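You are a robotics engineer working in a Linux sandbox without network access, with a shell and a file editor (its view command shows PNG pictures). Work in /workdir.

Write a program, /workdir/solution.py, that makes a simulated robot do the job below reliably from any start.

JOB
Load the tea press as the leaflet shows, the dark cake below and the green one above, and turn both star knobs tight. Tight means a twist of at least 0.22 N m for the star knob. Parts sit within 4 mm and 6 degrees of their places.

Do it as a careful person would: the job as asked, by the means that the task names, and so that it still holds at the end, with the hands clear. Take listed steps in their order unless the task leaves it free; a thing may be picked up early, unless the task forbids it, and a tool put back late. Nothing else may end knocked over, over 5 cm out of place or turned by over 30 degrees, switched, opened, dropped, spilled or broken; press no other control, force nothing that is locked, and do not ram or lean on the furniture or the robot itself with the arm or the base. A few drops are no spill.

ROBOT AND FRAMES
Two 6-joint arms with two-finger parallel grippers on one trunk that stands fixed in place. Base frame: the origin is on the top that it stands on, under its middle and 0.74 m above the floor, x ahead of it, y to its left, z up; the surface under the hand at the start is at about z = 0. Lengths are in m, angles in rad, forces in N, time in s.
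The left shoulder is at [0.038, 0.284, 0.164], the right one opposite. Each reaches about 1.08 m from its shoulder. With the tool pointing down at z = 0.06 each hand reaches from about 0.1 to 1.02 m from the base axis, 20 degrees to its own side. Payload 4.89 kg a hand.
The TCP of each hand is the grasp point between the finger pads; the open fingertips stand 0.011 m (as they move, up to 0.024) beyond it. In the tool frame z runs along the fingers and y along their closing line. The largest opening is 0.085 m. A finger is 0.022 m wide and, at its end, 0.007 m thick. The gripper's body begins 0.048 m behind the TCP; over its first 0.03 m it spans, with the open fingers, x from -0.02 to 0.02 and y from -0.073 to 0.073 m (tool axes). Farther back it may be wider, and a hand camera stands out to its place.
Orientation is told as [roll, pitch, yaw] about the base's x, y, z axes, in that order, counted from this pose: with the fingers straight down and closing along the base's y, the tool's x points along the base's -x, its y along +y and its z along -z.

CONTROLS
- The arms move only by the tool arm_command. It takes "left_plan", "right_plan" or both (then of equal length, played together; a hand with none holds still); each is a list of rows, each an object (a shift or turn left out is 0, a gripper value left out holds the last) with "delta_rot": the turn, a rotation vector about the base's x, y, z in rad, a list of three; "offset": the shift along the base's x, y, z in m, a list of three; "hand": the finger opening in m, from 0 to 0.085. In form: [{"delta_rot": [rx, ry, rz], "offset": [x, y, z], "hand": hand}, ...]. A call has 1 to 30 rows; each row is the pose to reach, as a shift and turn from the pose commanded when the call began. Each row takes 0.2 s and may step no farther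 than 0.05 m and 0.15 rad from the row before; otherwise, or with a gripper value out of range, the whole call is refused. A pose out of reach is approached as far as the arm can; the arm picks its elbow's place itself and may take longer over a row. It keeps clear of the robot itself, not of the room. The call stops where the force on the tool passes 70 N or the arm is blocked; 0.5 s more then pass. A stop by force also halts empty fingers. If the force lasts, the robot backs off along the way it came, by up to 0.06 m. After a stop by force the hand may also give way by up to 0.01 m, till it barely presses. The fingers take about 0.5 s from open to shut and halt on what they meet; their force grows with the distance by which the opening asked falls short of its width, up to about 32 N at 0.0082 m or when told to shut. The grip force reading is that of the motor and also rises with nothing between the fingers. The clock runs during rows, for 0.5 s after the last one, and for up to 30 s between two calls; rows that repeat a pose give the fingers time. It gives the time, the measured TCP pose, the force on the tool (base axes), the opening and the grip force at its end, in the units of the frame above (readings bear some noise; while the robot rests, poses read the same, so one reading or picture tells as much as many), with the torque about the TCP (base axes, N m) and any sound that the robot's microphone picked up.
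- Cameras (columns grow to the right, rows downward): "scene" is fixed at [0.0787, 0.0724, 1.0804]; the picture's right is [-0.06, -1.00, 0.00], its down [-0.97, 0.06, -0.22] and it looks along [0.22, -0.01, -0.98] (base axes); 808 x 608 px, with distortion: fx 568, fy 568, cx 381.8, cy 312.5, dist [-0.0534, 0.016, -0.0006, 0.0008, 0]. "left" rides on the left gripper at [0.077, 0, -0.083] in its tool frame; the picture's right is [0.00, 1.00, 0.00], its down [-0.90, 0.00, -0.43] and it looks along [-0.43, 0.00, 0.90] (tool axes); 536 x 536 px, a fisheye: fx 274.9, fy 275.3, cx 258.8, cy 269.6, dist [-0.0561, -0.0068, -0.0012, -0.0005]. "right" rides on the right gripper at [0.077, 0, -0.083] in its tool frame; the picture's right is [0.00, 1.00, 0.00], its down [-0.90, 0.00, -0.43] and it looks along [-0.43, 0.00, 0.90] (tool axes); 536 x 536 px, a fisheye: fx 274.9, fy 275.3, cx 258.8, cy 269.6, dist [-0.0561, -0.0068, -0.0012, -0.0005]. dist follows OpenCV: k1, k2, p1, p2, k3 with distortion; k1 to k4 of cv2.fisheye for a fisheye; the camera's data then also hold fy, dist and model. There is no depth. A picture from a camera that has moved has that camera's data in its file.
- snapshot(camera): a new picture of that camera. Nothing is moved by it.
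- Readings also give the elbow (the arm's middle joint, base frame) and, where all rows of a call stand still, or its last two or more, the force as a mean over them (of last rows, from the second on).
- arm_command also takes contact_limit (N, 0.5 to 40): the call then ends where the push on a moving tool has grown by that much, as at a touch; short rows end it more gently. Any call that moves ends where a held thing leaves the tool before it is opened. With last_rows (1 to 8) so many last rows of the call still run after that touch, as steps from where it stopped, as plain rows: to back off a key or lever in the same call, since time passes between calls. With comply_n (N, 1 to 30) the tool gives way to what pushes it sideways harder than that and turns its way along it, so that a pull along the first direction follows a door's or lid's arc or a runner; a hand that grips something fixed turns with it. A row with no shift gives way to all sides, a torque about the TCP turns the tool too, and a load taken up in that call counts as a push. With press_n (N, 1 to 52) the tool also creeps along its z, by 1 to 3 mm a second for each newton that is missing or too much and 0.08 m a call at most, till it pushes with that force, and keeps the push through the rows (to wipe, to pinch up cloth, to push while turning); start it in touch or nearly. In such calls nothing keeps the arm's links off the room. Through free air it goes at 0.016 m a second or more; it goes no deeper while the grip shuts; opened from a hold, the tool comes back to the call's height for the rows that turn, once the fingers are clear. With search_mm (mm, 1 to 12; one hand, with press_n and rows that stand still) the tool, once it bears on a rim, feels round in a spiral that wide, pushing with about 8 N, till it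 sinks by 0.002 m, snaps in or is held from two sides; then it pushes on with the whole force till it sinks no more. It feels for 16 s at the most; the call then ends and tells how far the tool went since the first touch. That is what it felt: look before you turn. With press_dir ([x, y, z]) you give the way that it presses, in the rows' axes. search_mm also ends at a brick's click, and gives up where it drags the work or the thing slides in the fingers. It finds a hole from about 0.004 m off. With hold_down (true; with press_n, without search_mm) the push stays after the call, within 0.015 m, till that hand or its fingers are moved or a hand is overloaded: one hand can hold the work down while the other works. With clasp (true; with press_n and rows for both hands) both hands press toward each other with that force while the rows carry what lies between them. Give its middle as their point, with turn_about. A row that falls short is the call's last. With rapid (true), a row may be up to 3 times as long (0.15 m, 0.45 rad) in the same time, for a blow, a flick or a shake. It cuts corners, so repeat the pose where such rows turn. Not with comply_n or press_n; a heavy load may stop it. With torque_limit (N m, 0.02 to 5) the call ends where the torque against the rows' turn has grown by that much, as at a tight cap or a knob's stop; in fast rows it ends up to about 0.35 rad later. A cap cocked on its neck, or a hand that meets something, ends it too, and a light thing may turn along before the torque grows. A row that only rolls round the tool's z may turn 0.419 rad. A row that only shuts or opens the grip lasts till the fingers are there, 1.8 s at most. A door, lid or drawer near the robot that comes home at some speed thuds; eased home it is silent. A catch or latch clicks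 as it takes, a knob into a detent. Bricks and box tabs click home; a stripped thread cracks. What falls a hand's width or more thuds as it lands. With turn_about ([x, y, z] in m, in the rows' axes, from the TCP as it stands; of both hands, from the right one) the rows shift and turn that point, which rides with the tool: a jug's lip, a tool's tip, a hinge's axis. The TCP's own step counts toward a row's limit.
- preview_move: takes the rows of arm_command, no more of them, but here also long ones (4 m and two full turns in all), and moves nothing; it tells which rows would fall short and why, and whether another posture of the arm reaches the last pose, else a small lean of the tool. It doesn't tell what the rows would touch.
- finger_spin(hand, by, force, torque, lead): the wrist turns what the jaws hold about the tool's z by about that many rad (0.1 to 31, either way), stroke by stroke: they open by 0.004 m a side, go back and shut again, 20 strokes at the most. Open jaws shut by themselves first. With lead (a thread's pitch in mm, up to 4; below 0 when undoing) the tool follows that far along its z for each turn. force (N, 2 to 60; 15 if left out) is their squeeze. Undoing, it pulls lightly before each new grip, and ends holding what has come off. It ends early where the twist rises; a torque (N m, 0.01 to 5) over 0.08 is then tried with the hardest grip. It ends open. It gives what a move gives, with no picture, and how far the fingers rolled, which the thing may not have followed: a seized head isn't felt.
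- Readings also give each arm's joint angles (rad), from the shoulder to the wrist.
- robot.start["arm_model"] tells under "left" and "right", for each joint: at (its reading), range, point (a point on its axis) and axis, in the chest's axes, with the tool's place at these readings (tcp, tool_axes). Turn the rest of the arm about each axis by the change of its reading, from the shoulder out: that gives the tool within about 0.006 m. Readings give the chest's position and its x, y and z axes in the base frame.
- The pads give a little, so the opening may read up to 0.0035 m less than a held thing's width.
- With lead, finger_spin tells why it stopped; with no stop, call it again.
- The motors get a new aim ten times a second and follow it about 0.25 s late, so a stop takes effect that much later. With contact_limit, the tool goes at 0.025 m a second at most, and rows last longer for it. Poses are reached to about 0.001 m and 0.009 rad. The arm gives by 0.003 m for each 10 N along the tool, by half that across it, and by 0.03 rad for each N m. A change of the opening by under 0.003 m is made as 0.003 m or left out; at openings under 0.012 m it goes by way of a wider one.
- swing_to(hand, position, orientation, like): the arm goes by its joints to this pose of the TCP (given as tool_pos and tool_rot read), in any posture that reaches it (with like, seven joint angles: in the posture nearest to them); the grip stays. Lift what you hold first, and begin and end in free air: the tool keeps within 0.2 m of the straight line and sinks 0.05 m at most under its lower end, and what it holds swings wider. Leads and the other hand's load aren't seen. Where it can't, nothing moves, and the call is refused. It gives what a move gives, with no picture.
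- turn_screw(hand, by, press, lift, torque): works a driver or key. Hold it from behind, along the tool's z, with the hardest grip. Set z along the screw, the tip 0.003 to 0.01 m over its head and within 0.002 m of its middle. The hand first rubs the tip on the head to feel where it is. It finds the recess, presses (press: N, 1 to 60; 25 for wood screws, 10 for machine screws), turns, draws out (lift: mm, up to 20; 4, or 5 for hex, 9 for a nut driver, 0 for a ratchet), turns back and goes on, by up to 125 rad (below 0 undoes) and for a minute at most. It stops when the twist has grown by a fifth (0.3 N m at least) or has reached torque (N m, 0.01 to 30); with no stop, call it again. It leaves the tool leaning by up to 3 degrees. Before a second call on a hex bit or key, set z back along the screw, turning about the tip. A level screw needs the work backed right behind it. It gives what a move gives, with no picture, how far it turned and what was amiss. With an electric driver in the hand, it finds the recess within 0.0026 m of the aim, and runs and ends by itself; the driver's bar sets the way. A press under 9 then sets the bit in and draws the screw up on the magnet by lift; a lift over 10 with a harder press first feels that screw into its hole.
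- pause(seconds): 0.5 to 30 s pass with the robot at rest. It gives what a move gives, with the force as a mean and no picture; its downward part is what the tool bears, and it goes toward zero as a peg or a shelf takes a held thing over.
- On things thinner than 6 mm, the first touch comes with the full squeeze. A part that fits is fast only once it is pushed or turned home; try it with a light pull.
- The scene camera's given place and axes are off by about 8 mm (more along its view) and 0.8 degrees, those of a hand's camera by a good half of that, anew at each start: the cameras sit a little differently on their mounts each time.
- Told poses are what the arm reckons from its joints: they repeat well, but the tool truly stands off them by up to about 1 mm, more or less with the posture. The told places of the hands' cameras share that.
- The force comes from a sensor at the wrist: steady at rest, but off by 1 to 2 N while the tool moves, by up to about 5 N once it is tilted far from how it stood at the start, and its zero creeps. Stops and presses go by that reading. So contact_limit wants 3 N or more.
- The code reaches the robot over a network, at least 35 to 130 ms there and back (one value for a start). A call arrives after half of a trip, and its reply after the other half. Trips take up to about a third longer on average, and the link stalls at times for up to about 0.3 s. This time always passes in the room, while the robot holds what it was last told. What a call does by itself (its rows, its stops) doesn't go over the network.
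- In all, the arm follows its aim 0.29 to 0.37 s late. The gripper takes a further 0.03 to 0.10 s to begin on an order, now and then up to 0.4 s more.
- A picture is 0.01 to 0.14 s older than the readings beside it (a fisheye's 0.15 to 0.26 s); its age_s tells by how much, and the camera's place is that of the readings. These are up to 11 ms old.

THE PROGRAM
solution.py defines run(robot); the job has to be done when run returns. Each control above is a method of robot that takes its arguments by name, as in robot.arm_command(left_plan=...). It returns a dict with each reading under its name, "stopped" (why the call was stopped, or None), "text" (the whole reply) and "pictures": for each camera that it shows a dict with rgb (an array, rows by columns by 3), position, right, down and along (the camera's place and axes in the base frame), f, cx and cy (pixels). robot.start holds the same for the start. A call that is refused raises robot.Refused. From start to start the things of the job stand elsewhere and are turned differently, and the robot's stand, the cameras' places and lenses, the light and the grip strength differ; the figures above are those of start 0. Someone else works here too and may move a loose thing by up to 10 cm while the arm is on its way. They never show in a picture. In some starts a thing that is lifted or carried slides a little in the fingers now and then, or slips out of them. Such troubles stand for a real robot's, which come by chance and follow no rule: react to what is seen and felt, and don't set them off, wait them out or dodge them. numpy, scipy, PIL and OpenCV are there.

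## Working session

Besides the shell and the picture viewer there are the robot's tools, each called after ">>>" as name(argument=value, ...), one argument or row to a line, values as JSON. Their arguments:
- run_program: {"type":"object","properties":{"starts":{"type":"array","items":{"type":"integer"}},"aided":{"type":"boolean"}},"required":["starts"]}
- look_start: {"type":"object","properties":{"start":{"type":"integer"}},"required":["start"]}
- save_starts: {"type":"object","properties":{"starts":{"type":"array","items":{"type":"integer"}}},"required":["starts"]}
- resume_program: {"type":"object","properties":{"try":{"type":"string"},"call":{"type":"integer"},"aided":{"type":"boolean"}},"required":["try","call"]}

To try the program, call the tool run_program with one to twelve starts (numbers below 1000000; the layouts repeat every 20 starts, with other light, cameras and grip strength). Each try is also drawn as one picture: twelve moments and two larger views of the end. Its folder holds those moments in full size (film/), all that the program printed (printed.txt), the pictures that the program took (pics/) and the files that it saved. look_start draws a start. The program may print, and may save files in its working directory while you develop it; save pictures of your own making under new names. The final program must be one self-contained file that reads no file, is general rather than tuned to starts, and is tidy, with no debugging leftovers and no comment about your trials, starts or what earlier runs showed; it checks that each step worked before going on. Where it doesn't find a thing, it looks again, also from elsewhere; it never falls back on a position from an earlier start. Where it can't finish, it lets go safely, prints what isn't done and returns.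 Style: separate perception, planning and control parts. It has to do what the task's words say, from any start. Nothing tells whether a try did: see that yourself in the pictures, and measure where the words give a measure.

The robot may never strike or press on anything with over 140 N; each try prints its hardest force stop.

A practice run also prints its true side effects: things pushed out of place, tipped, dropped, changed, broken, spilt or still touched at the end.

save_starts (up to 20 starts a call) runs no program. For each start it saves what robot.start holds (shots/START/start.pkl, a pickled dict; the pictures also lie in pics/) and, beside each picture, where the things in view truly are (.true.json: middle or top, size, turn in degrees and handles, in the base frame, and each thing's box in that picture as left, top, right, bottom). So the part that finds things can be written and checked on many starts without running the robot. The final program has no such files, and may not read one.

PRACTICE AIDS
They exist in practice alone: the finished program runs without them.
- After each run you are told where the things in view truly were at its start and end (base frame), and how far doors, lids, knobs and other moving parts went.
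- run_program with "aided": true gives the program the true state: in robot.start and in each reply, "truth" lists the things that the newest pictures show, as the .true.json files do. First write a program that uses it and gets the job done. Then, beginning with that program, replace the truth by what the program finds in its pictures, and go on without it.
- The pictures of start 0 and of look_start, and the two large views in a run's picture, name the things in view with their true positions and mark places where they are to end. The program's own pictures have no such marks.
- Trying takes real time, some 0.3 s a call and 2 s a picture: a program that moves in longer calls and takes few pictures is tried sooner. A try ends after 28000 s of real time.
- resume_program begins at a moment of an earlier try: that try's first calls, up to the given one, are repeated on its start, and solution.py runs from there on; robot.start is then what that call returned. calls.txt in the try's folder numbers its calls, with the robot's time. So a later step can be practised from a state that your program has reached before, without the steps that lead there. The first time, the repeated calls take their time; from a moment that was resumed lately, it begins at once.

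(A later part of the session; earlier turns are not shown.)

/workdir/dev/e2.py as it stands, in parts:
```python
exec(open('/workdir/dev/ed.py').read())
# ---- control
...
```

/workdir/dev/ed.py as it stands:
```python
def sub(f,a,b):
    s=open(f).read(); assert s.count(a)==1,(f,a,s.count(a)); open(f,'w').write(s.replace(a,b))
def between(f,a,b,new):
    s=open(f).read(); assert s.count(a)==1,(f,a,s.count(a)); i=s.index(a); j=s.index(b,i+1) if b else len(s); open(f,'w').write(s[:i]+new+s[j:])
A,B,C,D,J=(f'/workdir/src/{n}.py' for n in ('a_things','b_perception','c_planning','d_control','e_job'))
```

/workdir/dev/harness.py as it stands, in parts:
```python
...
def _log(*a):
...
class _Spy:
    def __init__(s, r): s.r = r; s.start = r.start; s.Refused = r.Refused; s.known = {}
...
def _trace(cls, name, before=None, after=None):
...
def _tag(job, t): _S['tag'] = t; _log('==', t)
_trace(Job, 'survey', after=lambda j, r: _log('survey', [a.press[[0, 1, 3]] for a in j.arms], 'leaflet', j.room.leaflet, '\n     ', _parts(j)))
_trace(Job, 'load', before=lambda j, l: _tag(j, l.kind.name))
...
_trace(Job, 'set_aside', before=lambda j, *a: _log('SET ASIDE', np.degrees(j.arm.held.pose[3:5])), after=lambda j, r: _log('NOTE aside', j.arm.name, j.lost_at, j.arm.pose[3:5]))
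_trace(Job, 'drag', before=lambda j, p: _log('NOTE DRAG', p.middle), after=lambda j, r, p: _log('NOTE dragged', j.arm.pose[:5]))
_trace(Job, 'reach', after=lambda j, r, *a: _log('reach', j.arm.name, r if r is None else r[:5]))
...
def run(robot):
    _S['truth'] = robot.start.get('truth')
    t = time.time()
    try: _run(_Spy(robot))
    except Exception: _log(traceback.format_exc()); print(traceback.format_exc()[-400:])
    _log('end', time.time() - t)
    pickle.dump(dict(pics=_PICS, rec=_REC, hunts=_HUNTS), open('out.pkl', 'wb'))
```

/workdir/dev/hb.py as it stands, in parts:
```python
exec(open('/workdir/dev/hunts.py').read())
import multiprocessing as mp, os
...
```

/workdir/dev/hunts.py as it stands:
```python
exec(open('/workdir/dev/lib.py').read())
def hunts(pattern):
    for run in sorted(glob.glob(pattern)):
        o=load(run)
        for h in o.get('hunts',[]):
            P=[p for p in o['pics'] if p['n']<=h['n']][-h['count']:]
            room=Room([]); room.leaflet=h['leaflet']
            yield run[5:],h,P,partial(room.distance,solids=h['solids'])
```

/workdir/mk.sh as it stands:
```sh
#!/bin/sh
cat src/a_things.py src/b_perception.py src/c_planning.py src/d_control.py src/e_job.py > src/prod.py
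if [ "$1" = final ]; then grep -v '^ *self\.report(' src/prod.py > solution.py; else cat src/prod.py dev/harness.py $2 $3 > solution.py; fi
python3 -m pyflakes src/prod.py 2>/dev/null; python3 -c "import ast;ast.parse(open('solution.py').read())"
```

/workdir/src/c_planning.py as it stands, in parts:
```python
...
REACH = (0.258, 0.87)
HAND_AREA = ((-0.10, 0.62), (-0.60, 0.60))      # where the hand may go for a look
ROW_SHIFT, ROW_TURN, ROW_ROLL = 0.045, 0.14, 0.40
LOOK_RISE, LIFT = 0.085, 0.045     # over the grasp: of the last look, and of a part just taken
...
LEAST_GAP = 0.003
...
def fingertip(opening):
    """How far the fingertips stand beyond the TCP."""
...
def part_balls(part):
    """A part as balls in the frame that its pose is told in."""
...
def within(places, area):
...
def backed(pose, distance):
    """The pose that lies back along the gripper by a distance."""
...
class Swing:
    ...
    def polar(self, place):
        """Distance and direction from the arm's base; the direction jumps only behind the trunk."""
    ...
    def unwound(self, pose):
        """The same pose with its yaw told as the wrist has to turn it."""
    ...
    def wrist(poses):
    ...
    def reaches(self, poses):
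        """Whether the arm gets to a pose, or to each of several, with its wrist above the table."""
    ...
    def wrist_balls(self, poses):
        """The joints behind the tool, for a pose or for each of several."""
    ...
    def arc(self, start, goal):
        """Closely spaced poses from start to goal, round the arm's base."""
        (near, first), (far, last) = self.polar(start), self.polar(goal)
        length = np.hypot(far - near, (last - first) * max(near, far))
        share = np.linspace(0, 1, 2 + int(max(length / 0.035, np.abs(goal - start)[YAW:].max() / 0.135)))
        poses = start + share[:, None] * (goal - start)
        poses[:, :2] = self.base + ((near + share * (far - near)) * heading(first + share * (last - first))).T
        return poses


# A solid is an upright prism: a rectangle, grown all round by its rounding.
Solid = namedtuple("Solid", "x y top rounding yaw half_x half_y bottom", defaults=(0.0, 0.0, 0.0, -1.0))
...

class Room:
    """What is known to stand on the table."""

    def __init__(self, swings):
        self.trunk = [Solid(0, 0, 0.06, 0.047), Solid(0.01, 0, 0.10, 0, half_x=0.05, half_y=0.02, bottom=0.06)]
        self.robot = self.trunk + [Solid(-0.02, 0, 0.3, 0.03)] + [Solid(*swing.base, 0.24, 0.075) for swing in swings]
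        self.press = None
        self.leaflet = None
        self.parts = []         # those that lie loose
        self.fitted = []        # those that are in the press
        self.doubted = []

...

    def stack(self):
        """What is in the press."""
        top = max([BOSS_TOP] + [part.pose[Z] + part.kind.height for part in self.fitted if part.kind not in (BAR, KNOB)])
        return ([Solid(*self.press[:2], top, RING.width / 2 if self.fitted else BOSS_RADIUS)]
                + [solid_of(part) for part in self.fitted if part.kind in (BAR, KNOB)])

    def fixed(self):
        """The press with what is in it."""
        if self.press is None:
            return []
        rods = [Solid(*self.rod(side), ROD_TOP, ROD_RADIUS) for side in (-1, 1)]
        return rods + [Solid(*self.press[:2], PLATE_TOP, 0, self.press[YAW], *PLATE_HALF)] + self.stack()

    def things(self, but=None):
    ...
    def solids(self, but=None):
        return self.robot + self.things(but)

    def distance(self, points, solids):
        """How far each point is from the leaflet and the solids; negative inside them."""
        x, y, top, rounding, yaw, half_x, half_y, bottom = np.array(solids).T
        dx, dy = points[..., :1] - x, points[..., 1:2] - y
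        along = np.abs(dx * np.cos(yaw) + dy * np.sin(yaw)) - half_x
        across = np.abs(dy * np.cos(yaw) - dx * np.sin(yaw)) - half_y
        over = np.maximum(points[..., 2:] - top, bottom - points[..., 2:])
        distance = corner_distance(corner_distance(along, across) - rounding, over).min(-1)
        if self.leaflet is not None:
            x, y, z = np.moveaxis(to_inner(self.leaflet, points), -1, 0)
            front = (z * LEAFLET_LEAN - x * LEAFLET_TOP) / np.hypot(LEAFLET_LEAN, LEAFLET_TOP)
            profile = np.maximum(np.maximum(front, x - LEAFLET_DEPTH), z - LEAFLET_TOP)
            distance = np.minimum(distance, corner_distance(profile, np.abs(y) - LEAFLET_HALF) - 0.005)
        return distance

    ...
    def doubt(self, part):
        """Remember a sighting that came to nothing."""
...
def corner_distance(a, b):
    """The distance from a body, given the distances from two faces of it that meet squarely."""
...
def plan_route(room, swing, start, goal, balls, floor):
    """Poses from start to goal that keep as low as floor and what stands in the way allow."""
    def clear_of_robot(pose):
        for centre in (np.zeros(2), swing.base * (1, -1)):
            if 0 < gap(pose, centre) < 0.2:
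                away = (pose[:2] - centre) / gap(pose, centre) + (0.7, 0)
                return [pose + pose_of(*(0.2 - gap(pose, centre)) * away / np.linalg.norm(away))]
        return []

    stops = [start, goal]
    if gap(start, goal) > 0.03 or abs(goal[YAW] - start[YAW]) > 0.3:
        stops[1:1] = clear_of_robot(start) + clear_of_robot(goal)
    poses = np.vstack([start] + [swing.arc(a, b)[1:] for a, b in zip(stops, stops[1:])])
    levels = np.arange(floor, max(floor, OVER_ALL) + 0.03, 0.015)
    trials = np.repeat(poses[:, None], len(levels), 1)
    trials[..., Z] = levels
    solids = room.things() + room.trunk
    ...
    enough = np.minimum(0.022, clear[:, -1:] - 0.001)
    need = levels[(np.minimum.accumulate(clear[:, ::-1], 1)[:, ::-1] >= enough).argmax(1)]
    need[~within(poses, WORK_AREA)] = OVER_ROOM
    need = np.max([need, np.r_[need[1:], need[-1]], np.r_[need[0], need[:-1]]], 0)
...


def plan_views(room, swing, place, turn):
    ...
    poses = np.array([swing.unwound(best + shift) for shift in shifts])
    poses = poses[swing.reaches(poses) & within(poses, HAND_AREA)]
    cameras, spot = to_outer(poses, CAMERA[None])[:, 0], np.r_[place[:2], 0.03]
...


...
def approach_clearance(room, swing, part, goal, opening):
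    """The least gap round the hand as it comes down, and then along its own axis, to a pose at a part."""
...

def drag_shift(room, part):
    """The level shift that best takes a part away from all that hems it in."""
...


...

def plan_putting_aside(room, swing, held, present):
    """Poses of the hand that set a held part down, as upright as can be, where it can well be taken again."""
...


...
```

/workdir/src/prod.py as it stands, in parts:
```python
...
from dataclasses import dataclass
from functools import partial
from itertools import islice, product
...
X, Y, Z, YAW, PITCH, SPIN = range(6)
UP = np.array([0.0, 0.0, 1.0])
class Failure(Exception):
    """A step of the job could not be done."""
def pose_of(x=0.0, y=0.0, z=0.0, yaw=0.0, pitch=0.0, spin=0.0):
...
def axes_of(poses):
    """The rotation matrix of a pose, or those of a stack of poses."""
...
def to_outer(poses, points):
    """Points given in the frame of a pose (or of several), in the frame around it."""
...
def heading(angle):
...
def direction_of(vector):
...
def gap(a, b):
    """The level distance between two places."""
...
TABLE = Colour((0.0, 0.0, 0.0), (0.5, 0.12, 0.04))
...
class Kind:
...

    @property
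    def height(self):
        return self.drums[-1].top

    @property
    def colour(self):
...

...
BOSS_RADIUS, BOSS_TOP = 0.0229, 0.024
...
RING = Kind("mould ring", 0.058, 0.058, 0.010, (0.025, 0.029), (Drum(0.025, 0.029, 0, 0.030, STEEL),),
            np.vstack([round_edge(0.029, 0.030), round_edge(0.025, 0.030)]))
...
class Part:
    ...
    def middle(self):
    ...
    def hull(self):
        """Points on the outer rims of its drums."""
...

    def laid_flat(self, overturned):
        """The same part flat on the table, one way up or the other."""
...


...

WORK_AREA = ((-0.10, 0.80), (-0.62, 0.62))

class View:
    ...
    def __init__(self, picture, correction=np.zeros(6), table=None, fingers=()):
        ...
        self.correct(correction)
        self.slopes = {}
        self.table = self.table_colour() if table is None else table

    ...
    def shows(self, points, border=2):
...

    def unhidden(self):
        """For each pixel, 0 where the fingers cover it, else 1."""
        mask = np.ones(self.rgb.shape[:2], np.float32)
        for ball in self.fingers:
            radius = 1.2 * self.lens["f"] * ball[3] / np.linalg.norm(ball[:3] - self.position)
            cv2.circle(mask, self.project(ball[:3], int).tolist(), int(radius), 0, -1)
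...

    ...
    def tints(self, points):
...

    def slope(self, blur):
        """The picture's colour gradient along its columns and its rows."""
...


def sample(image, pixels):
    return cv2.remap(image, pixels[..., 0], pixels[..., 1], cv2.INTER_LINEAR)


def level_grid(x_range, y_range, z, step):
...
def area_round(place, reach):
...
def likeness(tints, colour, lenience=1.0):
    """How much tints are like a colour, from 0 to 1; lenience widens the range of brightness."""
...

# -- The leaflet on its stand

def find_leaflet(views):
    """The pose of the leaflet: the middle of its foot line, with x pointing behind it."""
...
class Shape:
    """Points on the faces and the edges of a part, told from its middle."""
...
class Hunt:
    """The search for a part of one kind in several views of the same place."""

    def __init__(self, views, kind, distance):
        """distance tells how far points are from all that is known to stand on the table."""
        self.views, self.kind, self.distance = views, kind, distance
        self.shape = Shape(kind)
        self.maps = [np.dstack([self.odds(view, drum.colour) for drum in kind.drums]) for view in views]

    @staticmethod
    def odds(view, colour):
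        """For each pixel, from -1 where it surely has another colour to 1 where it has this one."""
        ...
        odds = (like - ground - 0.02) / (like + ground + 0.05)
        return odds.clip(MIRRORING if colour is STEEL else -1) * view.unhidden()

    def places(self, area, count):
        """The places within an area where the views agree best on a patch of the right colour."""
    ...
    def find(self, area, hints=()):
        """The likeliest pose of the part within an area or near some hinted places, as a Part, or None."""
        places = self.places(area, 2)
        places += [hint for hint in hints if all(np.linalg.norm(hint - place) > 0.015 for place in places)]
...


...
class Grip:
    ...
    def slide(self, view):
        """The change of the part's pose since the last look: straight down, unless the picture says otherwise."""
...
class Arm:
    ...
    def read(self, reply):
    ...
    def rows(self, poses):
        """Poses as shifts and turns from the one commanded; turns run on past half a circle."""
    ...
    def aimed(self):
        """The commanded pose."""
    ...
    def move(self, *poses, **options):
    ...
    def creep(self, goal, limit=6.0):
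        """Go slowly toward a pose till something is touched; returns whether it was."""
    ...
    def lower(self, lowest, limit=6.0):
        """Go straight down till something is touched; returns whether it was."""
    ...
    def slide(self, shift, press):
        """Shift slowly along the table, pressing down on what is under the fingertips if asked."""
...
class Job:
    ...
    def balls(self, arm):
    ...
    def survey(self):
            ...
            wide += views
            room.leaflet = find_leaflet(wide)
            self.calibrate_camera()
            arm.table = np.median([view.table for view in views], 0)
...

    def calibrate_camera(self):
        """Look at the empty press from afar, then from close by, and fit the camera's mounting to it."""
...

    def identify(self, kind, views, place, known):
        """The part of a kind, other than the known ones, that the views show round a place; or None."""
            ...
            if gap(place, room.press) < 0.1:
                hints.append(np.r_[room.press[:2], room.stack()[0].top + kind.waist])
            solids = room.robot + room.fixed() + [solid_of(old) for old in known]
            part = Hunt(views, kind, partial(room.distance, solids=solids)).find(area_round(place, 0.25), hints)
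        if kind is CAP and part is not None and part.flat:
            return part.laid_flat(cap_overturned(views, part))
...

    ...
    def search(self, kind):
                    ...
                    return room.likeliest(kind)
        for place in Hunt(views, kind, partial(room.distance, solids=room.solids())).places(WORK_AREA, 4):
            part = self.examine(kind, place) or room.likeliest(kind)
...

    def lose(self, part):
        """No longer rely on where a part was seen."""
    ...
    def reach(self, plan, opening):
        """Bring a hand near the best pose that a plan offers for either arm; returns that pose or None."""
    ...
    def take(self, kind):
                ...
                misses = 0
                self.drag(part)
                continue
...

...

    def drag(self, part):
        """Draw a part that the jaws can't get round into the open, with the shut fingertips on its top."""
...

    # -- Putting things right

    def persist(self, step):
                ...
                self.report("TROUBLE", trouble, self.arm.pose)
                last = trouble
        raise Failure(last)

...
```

```bash
cd /workdir; cat > dev/e3.py <<'E'
exec(open('/workdir/dev/ed.py').read())
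sub(A,"from functools import partial","from functools import lru_cache, partial")
sub(B,"        self.slopes = {}\n","")
between(B,'''    def slope(self, blur):''','''def sample(''','''    @lru_cache(maxsize=12)
    def slope(self, blur):
        """The picture's colour gradient along its columns and its rows."""
        smooth = cv2.GaussianBlur(self.rgb, (0, 0), blur)
        return [cv2.Sobel(smooth, -1, *order, scale=blur / 8) for order in ((1, 0), (0, 1))]


''')
sub(B,'''    def unhidden(self):
        """For each pixel, 0 where the fingers cover it, else 1."""
        mask = np.ones(self.rgb.shape[:2], np.float32)
        for ball in self.fingers:
''','''    def unhidden(self, balls):
        """For each pixel, 0 where the fingers or the given balls cover it, else 1."""
        mask = np.ones(self.rgb.shape[:2], np.float32)
        for ball in (*self.fingers, *balls):
''')
sub(B,'''    def __init__(self, views, kind, distance):
        """distance tells how far points are from all that is known to stand on the table."""
        self.views, self.kind, self.distance = views, kind, distance
        self.shape = Shape(kind)
        self.maps = [np.dstack([self.odds(view, drum.colour) for drum in kind.drums]) for view in views]
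''','''    def __init__(self, views, kind, distance, twins=()):
        """distance tells how far points are from all that is known; twins are the like of the part, as balls."""
        self.views, self.kind, self.distance = views, kind, distance
        self.shape = Shape(kind)
        self.maps = [np.dstack([self.odds(view, drum.colour) for drum in kind.drums]) * view.unhidden(twins)[..., None]
                     for view in views]
''')
sub(B," else -1) * view.unhidden()"," else -1)")
sub(B,"places = self.places(area, 2)","places = self.places(area, 3)")
sub(B,'''# -- The leaflet on its stand
''','''# -- The far end of the table, and the leaflet on its stand

def find_table_end(views):
    """How far ahead the table ends."""
    grid = level_grid((0.5, 1.1), (-0.5, 0.5), 0.0, 0.01)
    bare = np.any([view.shows(grid) & (likeness(view.tints(grid), TABLE, 2.0) > 0.3) for view in views], 0)
    return grid[np.argmax(np.cumsum(bare.mean(1) - 0.15)), 0, X]

''')
# planning
sub(C,'''HAND_AREA = ((-0.10, 0.62), (-0.60, 0.60))      # where the hand may go for a look
''','')
sub(C,"within(poses, HAND_AREA)","within(poses, WORK_AREA)")
sub(C,'''        poses[:, :2] = self.base + ((near + share * (far - near)) * heading(first + share * (last - first))).T
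        return poses
''','''        places = self.base + ((near + share * (far - near)) * heading(first + share * (last - first))).T
        bounds = np.array([start[:2], goal[:2], self.base - 0.45, self.base + 0.45])
        poses[:, :2] = places.clip(bounds.min(0), bounds.max(0))
        return poses
''')
between(C,'''# A solid is an upright prism''','''class Room:''','''# A solid is an upright prism: a rectangle, grown all round by its rounding, and hollow behind its skin.
Solid = namedtuple("Solid", "x y top rounding yaw half_x half_y bottom skin", defaults=(0.0, 0.0, 0.0, -1.0, 1.0))


def solid_of(part):
    kind, heights = part.kind, part.hull[:, Z]
    return Solid(*part.middle[:2], heights.max(), kind.width / 2, direction_of(axes_of(part.pose)[:, X]),
                 (kind.length - kind.width) / 2, bottom=heights.min() if heights.min() > 0.05 else -1.0,
                 skin=0.003 if kind is RING and not part.pose[PITCH] else 1.0)


''')
sub(C,'''        self.press = None
        self.leaflet = None
''','''        self.sides = [Solid(0.4, side * 1.2, 0.2, 0, half_x=0.6, half_y=0.5) for side in (-1, 1)]
        self.wall = WORK_AREA[X][1]     # how far ahead the arms may go
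        self.press = None
        self.leaflet = None
''')
between(C,'''    def stack(self):''','''    def fixed(self):''','''    def stack(self):
        """The boss of the press and what is on it."""
        return [Solid(*self.press[:2], BOSS_TOP, BOSS_RADIUS)] + [solid_of(part) for part in self.fitted]

''')
sub(C,"        return self.robot + self.things(but)","        return self.robot + self.sides + self.things(but)")
sub(C,'''        """How far each point is from the leaflet and the solids; negative inside them."""
        x, y, top, rounding, yaw, half_x, half_y, bottom = np.array(solids).T
''','''        """How far each point is from the wall, the leaflet and the solids; negative inside them."""
        x, y, top, rounding, yaw, half_x, half_y, bottom, skin = np.array(solids).T
''')
sub(C,'''        distance = corner_distance(corner_distance(along, across) - rounding, over).min(-1)
''','''        beside = corner_distance(along, across) - rounding
        distance = corner_distance(np.maximum(beside, -beside - skin), over).min(-1)
        distance = np.minimum(distance, self.wall - points[..., X])
''')
sub(C,'''    levels = np.arange(floor''','''    hand, wrist = to_outer(poses, balls[:, :3]), swing.wrist_balls(poses)
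    front = np.maximum((hand[..., X] + balls[:, 3]).max(1), (wrist[..., X] + wrist[..., 3]).max(1))
    poses[1:-1, X] -= (front[1:-1] - room.wall).clip(0)
    levels = np.arange(floor''')
between(C,'''def drag_shift(room, part):''','''def plan_putting_aside''','''def plan_shove(room, part):
    """Where the shut fingertips meet a part that can't be grasped, and the level shift that they then make.

    A part that stands on edge is pushed over; any other is drawn away from all that hems it in.
    """
    angles = direction_of(axes_of(part.pose)[:, Z]) + np.arange(0, 24, 12 if part.on_edge else 1) * np.pi / 12
    shifts = 0.06 * np.column_stack([heading(angles).T, 0 * angles])
    solids = room.solids(but=part)
    high = room.distance(part.middle * (1, 1, 0) + 0.1 * UP + shifts, solids)
    low = [room.distance(part.hull + 0.004 * UP + share * shifts[:, None], solids).min(1) for share in (0.3, 0.6, 1)]
    shift = shifts[np.argmax(high + 2 * np.minimum(low, 0.01).sum(0))]
    top = np.r_[part.middle[:2], part.hull[:, Z].max()]
    return top - part.on_edge * (shift / 2 + 0.007 * UP), shift


def plan_touches(room, swing, part, spot, shift):
    """The ways for one arm to bring its shut fingertips to a spot at a part and shift them, as (cost, pose)."""
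    for yaw, lean in product(np.arange(24) * np.pi / 12, (0.0, 0.3, -0.3, 0.55, -0.5)):
        start = swing.unwound(backed(pose_of(*spot, yaw, lean), fingertip(0.0)))
        ends = np.array([start, start + pose_of(*shift)])
        if swing.reaches(ends).all():
            clearance = min(approach_clearance(room, swing, part, pose, 0.0) for pose in ends)
            if clearance > LEAST_GAP:
                yield 0.03 / min(clearance, 0.03) + abs(lean) + 1.5 * swing.polar(start)[0], start


''')
sub(A,'''    def laid_flat(''','''    @property
    def on_edge(self):
        return bool(abs(np.cos(self.pose[PITCH])) < 0.4)

    def laid_flat(''')
sub(B,"WORK_AREA = ((-0.10, 0.80), (-0.62, 0.62))","WORK_AREA = ((-0.10, 0.72), (-0.62, 0.62))")
# job
between(J,'''    def drag(self, part):''','''    # -- Putting things right''','''    def shove(self, part):
        """Push over a part that the jaws can't get round, or draw it into the open."""
        spot, shift = plan_shove(self.room, part)
        start = self.reach(lambda arm: plan_touches(self.room, arm.swing, part, spot, shift), 0.0)
        self.lose(part)
        if start is None:
            self.room.doubt(part)
            raise Failure(f"the {part.kind.name} is out of reach")
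        arm = self.arm
        arm.move(backed(start, 0.015), shift=0.02)
        if not arm.creep(start, limit=4.0) and not part.on_edge:
            arm.lower(start[Z] - 0.008, limit=4.0)
        arm.slide(shift, press=not part.on_edge and part.kind is not RING)
        arm.move(backed(arm.aimed(), LOOK_RISE), hold=0)
        if gap(part.middle, self.room.press) < 0.03:
            raise Failure(f"the {part.kind.name} lay askew in the press")

''')
sub(J,"self.drag(part)","self.shove(part)")
sub(J,"                last = trouble\n","                last = str(trouble)\n")
sub(J,"room.stack()[0].top + kind.waist","max(solid.top for solid in room.stack()) + kind.waist")
sub(J,'''            solids = room.robot + room.fixed() + [solid_of(old) for old in known]
            part = Hunt(views, kind, partial(room.distance, solids=solids)).find(area_round(place, 0.25), hints)
''','''            part = self.hunt(views, kind, known).find(area_round(place, 0.25), hints)
''')
sub(J,'''    def identify(self''','''    def hunt(self, views, kind, known):
        """A search in these views for a part that is not among the known ones."""
        solids = self.room.robot + self.room.fixed() + [solid_of(part) for part in known]
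        twins = [ball for part in (*known, *self.knobs.values()) if part.kind is kind for ball in part_balls(part)]
        return Hunt(views, kind, partial(self.room.distance, solids=solids), twins)

    def identify(self''')
sub(J,"Hunt(views, kind, partial(room.distance, solids=room.solids())).places(WORK_AREA, 4)","self.hunt(views, kind, room.parts).places(WORK_AREA, 4)")
sub(J,'''            room.leaflet = find_leaflet(wide)
            self.calibrate_camera()''','''            room.leaflet, room.wall = find_leaflet(wide), find_table_end(wide) + 0.02
            self.calibrate_camera()''')
H='/workdir/dev/harness.py'
sub(H,"_trace(Job, 'drag',","_trace(Job, 'shove',")
sub(H,"'leaflet', j.room.leaflet,","'leaflet', j.room.leaflet, 'wall', j.room.wall - j.room.press[0],")
sub(H,"    _log('end', time.time() - t)","    import resource; _log('end', time.time() - t, 'MB', resource.getrusage(0).ru_maxrss // 1024)")
sub('dev/hunts.py',"solids=h['solids'])","solids=[Solid(*s) for s in h['solids']])")
sub('dev/hunts.py',"room.leaflet=h['leaflet']","room.leaflet=h['leaflet']; room.wall=0.8")
E
python3 dev/e3.py; ./mk.sh dev dev/drop.py; grep calibrated runs/023_start48/log.txt; ls runs/023_start48/pics | sed -n '55,75p' | tr '\n' ' '; cat runs/023_start48/pics/$(ls runs/023_start48/pics | grep json | sed -n 36p) | tr -d ' \n' | cut -c1-500
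```

```text
[35 49] calibrated 8 [-0.0001  0.0001] [-0.0007  0.0012  0.0045 -0.002   0.001   0.0007] 0.2046 
[72 112] calibrated 8 [0.     0.0001] [-0.0022 -0.0051 -0.0101 -0.0033 -0.0005  0.0061] 0.202 
106_right.json 106_right.png 109_right.json 109_right.png 113_right.json 113_right.png 116_right.json 116_right.png 120_right.json 120_right.png 125_right.json 125_right.png 128_right.json 128_right.png 136_right.json 136_right.png 139_right.json 139_right.png 143_right.json 143_right.png 154_right.json {"position":[0.199,-0.077,0.3221],"right":[-1.0,-0.0019,0.0015],"down":[-0.001,0.9041,0.4273],"along":[-0.0022,0.4273,-0.9041],"f":274.9,"cx":258.8,"cy":269.6,"fy":275.3,"dist":[-0.0561,-0.0068,-0.0012,-0.0005],"model":"fisheye","age_s":0.162}
```

```bash
cd /workdir && ls && wc -l src/*.py && cat mk.sh && cat src/a_things.py
```

```text
dev
mk.sh
pics
runs
shots
solution.py
src
start0
   250 src/a_things.py
   586 src/b_perception.py
   415 src/c_planning.py
   171 src/d_control.py
   563 src/e_job.py
  1985 src/prod.py
  3970 total
#!/bin/sh
cat src/a_things.py src/b_perception.py src/c_planning.py src/d_control.py src/e_job.py > src/prod.py
if [ "$1" = final ]; then grep -v '^ *self\.report(' src/prod.py > solution.py; else cat src/prod.py dev/harness.py $2 $3 > solution.py; fi
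python3 -m pyflakes src/prod.py 2>/dev/null; python3 -c "import ast;ast.parse(open('solution.py').read())"
"""Load the tea press as its leaflet shows and turn both star knobs tight.

The file has five parts: the things of the job, perception, planning, control,
and the job itself.  Lengths are in m, angles in rad, forces in N.

A pose is an array (x, y, z, yaw, pitch, spin): a turn about z, then about the
new y, then about the new z.  The pose of a part is that of the middle of its
foot.  In a hand's frame x points away from its camera, y along the closing
line and z up the gripper.
"""

import copy
from collections import namedtuple
from dataclasses import dataclass
from functools import lru_cache, partial
from itertools import islice, product

import cv2
import numpy as np
from scipy.optimize import least_squares
from scipy.spatial.transform import Rotation

X, Y, Z, YAW, PITCH, SPIN = range(6)
UP = np.array([0.0, 0.0, 1.0])


class Failure(Exception):
    """A step of the job could not be done."""


def pose_of(x=0.0, y=0.0, z=0.0, yaw=0.0, pitch=0.0, spin=0.0):
    return np.array([x, y, z, yaw, pitch, spin], float)


def axes_of(poses):
    """The rotation matrix of a pose, or those of a stack of poses."""
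    return Rotation.from_euler("ZYZ", np.asarray(poses)[..., 3:]).as_matrix()


def to_outer(poses, points):
    """Points given in the frame of a pose (or of several), in the frame around it."""
    return points @ np.swapaxes(axes_of(poses), -1, -2) + np.asarray(poses)[..., None, :3]


def to_inner(pose, points):
    return (points - pose[:3]) @ axes_of(pose)


def pose_from(position, axes):
    """The pose with this place and these axes."""
    yaw = direction_of(axes[:, Z])
    pitch = np.arccos(np.clip(axes[Z, Z], -1, 1))
    return pose_of(*position, yaw, pitch, direction_of(axes[:, X] @ axes_of(pose_of(yaw=yaw, pitch=pitch))))


def pose_within(frame, pose):
    """A pose, told in the frame of another."""
    return pose_from(to_inner(frame, pose[:3]), axes_of(frame).T @ axes_of(pose))


def heading(angle):
    return np.array([np.cos(angle), np.sin(angle)])


def direction_of(vector):
    return np.arctan2(vector[Y], vector[X])


def wrap(angle, period=2 * np.pi):
    return (angle + period / 2) % period - period / 2


def gap(a, b):
    """The level distance between two places."""
    return float(np.hypot(a[0] - b[0], a[1] - b[1]))


# ---------------------------------------------------------------------------
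# The things of the job
# ---------------------------------------------------------------------------

# An edge is a row (point, level normal, slope, change).  A camera sees it while it
# lies behind the edge by less than slope times its height above it.  The change,
# where it is known, is that of red, green and blue along the normal.
TOP, FOOT = 1e3, 0.0
ANY_CHANGE = (0.0, 0.0, 0.0)


def round_edge(radius, z, slope=TOP, centre=(0.0, 0.0), count=48, wave=0.0, change=ANY_CHANGE):
    """A level circle; with a wave, a rosette of six lobes; with a negative radius, facing inward."""
    angle = np.arange(count) * 2 * np.pi / count
    reach = radius * (1 + wave * np.cos(6 * angle))
    normal = angle + np.arctan(6 * radius * wave * np.sin(6 * angle) / reach)
    flat = np.zeros(count)
    return np.column_stack([reach[:, None] * heading(angle).T + centre, flat + z,
                            heading(normal).T, flat, flat + slope, np.tile(change, (count, 1))])


def box_edge(half_x, half_y, z, slope=TOP, counts=(20, 8), change=ANY_CHANGE):
    """A level rectangle without its corners."""
    rows = []
    for side in (-1, 1):
        rows += [(t * half_x, side * half_y, z, 0, side, 0, slope, *change)
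                 for t in np.linspace(-0.9, 0.9, counts[0])]
        rows += [(side * half_x, t * half_y, z, side, 0, 0, slope, *change)
                 for t in np.linspace(-0.8, 0.8, counts[1])]
    return np.array(rows, float)


# A colour is a tint and how much that varies.  A tint is told against the table's: log brightness,
# warmth (red against blue) and rosiness (both against green), which the light hardly changes.
Colour = namedtuple("Colour", "tint blur")
TABLE = Colour((0.0, 0.0, 0.0), (0.5, 0.12, 0.04))
TEAL = Colour((-0.1, -0.56, -0.20), (0.6, 0.18, 0.10))
BRASS = Colour((0.4, 0.75, -0.74), (0.6, 0.32, 0.24))
STEEL = Colour((0.5, -0.40, 0.025), (0.35, 0.14, 0.05))
BROWN = Colour((-0.35, -0.05, 0.09), (0.3, 0.13, 0.035))
GREEN = Colour((0.05, -0.13, -0.52), (0.4, 0.15, 0.13))
BEECH = Colour((0.6, 0.04, -0.13), (0.28, 0.13, 0.06))
RED = Colour((0.1, 0.15, 0.25), (0.4, 0.17, 0.07))
BLACK = Colour((-0.4, -0.46, 0.045), (0.4, 0.14, 0.045))

# A drum is a slice of a part between two heights and two distances from its spine.
Drum = namedtuple("Drum", "inner outer bottom top colour")


@dataclass(frozen=True, eq=False)
class Kind:
    """What a part is like."""
    name: str
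    length: float
    width: float        # across the jaws
    tip: float          # how high above its foot the fingertips take it
    face: tuple         # inner and outer half width of its top face
    drums: tuple        # from the foot up
    edges: np.ndarray   # those that show while it stands upright
    sided: bool = False     # whether its top differs from its foot

    @property
    def height(self):
        return self.drums[-1].top

    @property
    def colour(self):
        return self.drums[-1].colour

    @property
    def waist(self):
        """The height of the middle of its widest drum."""
        drum = max(self.drums, key=lambda drum: (drum.outer, drum.top - drum.bottom))
        return (drum.bottom + drum.top) / 2

    def off_spine(self, points):
        """How far points of its own frame are from its axis, or from the middle line of a long part."""
        if self.length < 2 * self.width:
            return np.hypot(points[..., X], points[..., Y])
        return np.maximum(np.abs(points[..., X]) - (self.length - self.width) / 2, np.abs(points[..., Y]))


ROD_OFFSET, ROD_RADIUS, ROD_TOP = 0.065, 0.005, 0.150
PLATE_HALF, PLATE_TOP = (0.100, 0.055), 0.016
BOSS_RADIUS, BOSS_TOP = 0.0229, 0.024
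SCREW_PLACE, SCREW_RADIUS, SCREW_TOP = (0.086, 0.040), 0.00515, 0.0192
THREAD_PITCH = 0.0015
LEAFLET_HALF, LEAFLET_TOP, LEAFLET_LEAN, LEAFLET_DEPTH = 0.21, 0.265, 0.15, 0.195

RING = Kind("mould ring", 0.058, 0.058, 0.010, (0.025, 0.029), (Drum(0.025, 0.029, 0, 0.030, STEEL),),
            np.vstack([round_edge(0.029, 0.030), round_edge(0.025, 0.030)]))
DARK_CAKE = Kind("dark tea cake", 0.0465, 0.0465, 0.006, (0.0, 0.021), (Drum(0, 0.023, 0, 0.017, BROWN),),
                 np.vstack([round_edge(-0.0232, 0.015, FOOT, change=(1.5, -3.3, 1.3)),
                            round_edge(0.0232, 0.002, FOOT, change=(-1.5, 3.3, -1.3))]))
GREEN_CAKE = Kind("green tea cake", 0.0465, 0.0465, 0.006, (0.0, 0.021), (Drum(0, 0.023, 0, 0.017, GREEN),),
                  np.vstack([round_edge(0.0232, 0.0155), round_edge(0.0232, 0.0015, FOOT)]))
PLUNGER = Kind("plunger", 0.058, 0.058, 0.0075, (0.0, 0.0235),
               (Drum(0, 0.0235, 0, 0.008, BEECH), Drum(0, 0.029, 0.008, 0.016, BEECH),
                Drum(0, 0.0235, 0.016, 0.024, BEECH)),
               np.vstack([round_edge(0.0235, 0.0222), round_edge(0.029, 0.016, 0.7), round_edge(0.029, 0.008, FOOT)]))
CAP = Kind("pressure cap", 0.058, 0.058, 0.004, (0.0, 0.024),
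           (Drum(0.025, 0.029, 0, 0.006, BRASS), Drum(0, 0.029, 0.006, 0.017, BRASS),
            Drum(0, 0.024, 0.017, 0.022, BRASS)),
           np.vstack([round_edge(0.024, 0.022), round_edge(0.029, 0.017, 1.0), round_edge(0.029, 0.0, FOOT)]),
           sided=True)
BAR = Kind("yoke bar", 0.180, 0.034, 0.004, (0.0, 0.017), (Drum(0, 0.017, 0, 0.018, RED),),
           np.vstack([box_edge(0.090, 0.017, 0.018), box_edge(0.090, 0.017, 0.0, FOOT)]
                     + [round_edge(0.0065, 0.018, centre=(side * ROD_OFFSET, 0), count=16) for side in (-1, 1)]))
KNOB = Kind("star knob", 0.041, 0.040, 0.006, (0.005, 0.018),
            (Drum(0.0045, 0.0105, 0, 0.011, BRASS), Drum(0.0045, 0.019, 0.011, 0.024, BLACK)),
            np.vstack([round_edge(0.0187, 0.0235, wave=0.09, count=60),
                       round_edge(0.0187, 0.011, FOOT, wave=0.09, count=60),
                       round_edge(0.0047, 0.024, wave=0.09, count=24)]),
            sided=True)
CAKES = (DARK_CAKE, GREEN_CAKE)
KINDS = (RING, DARK_CAKE, GREEN_CAKE, PLUNGER, CAP, BAR, KNOB)


@dataclass(eq=False)
class Part:
    """A part as it was last seen."""
    kind: Kind
    pose: np.ndarray
    trust: float = 1.0

    @property
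    def middle(self):
        return to_outer(self.pose, self.kind.waist * UP[None])[0]

    @property
    def hull(self):
        """Points on the outer rims of its drums."""
        kind = self.kind
        rims = np.vstack([round_edge(drum.outer, z, count=18)[:, :3]
                          for drum in kind.drums for z in (drum.bottom, drum.top)])
        rims[:, X] += np.sign(rims[:, X]) * (kind.length - kind.width) / 2
        return to_outer(self.pose, rims)

    @property
    def upright(self):
        """Whether it stands the right way up on the bare table."""
        return not self.pose[Z] and not self.pose[PITCH]

    @property
    def flat(self):
        """Whether it lies level on the bare table, one way up or the other."""
        return self.upright or (self.pose[Z], self.pose[PITCH]) == (self.kind.height, np.pi)

    @property
    def on_edge(self):
        return bool(abs(np.cos(self.pose[PITCH])) < 0.4)

    def laid_flat(self, overturned):
        """The same part flat on the table, one way up or the other."""
        yaw = direction_of(axes_of(self.pose)[:, X])
        return Part(self.kind, pose_of(*self.middle[:2], overturned * self.kind.height, yaw, overturned * np.pi),
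                    self.trust)


# A layer is a step of the leaflet: a part, and the heights of its foot where it
# begins to enter what lies below and where it ends.
Layer = namedtuple("Layer", "kind entry seat")
LAYERS = (
    Layer(RING, 0.024, 0.016),
    Layer(DARK_CAKE, 0.046, 0.024),
    Layer(PLUNGER, 0.046, 0.041),
    Layer(RING, 0.065, 0.057),
    Layer(GREEN_CAKE, 0.087, 0.065),
    Layer(PLUNGER, 0.087, 0.082),
    Layer(CAP, 0.106, 0.100),
    Layer(BAR, ROD_TOP, 0.122),
)
BAR_TOP = LAYERS[-1].seat + BAR.height
```

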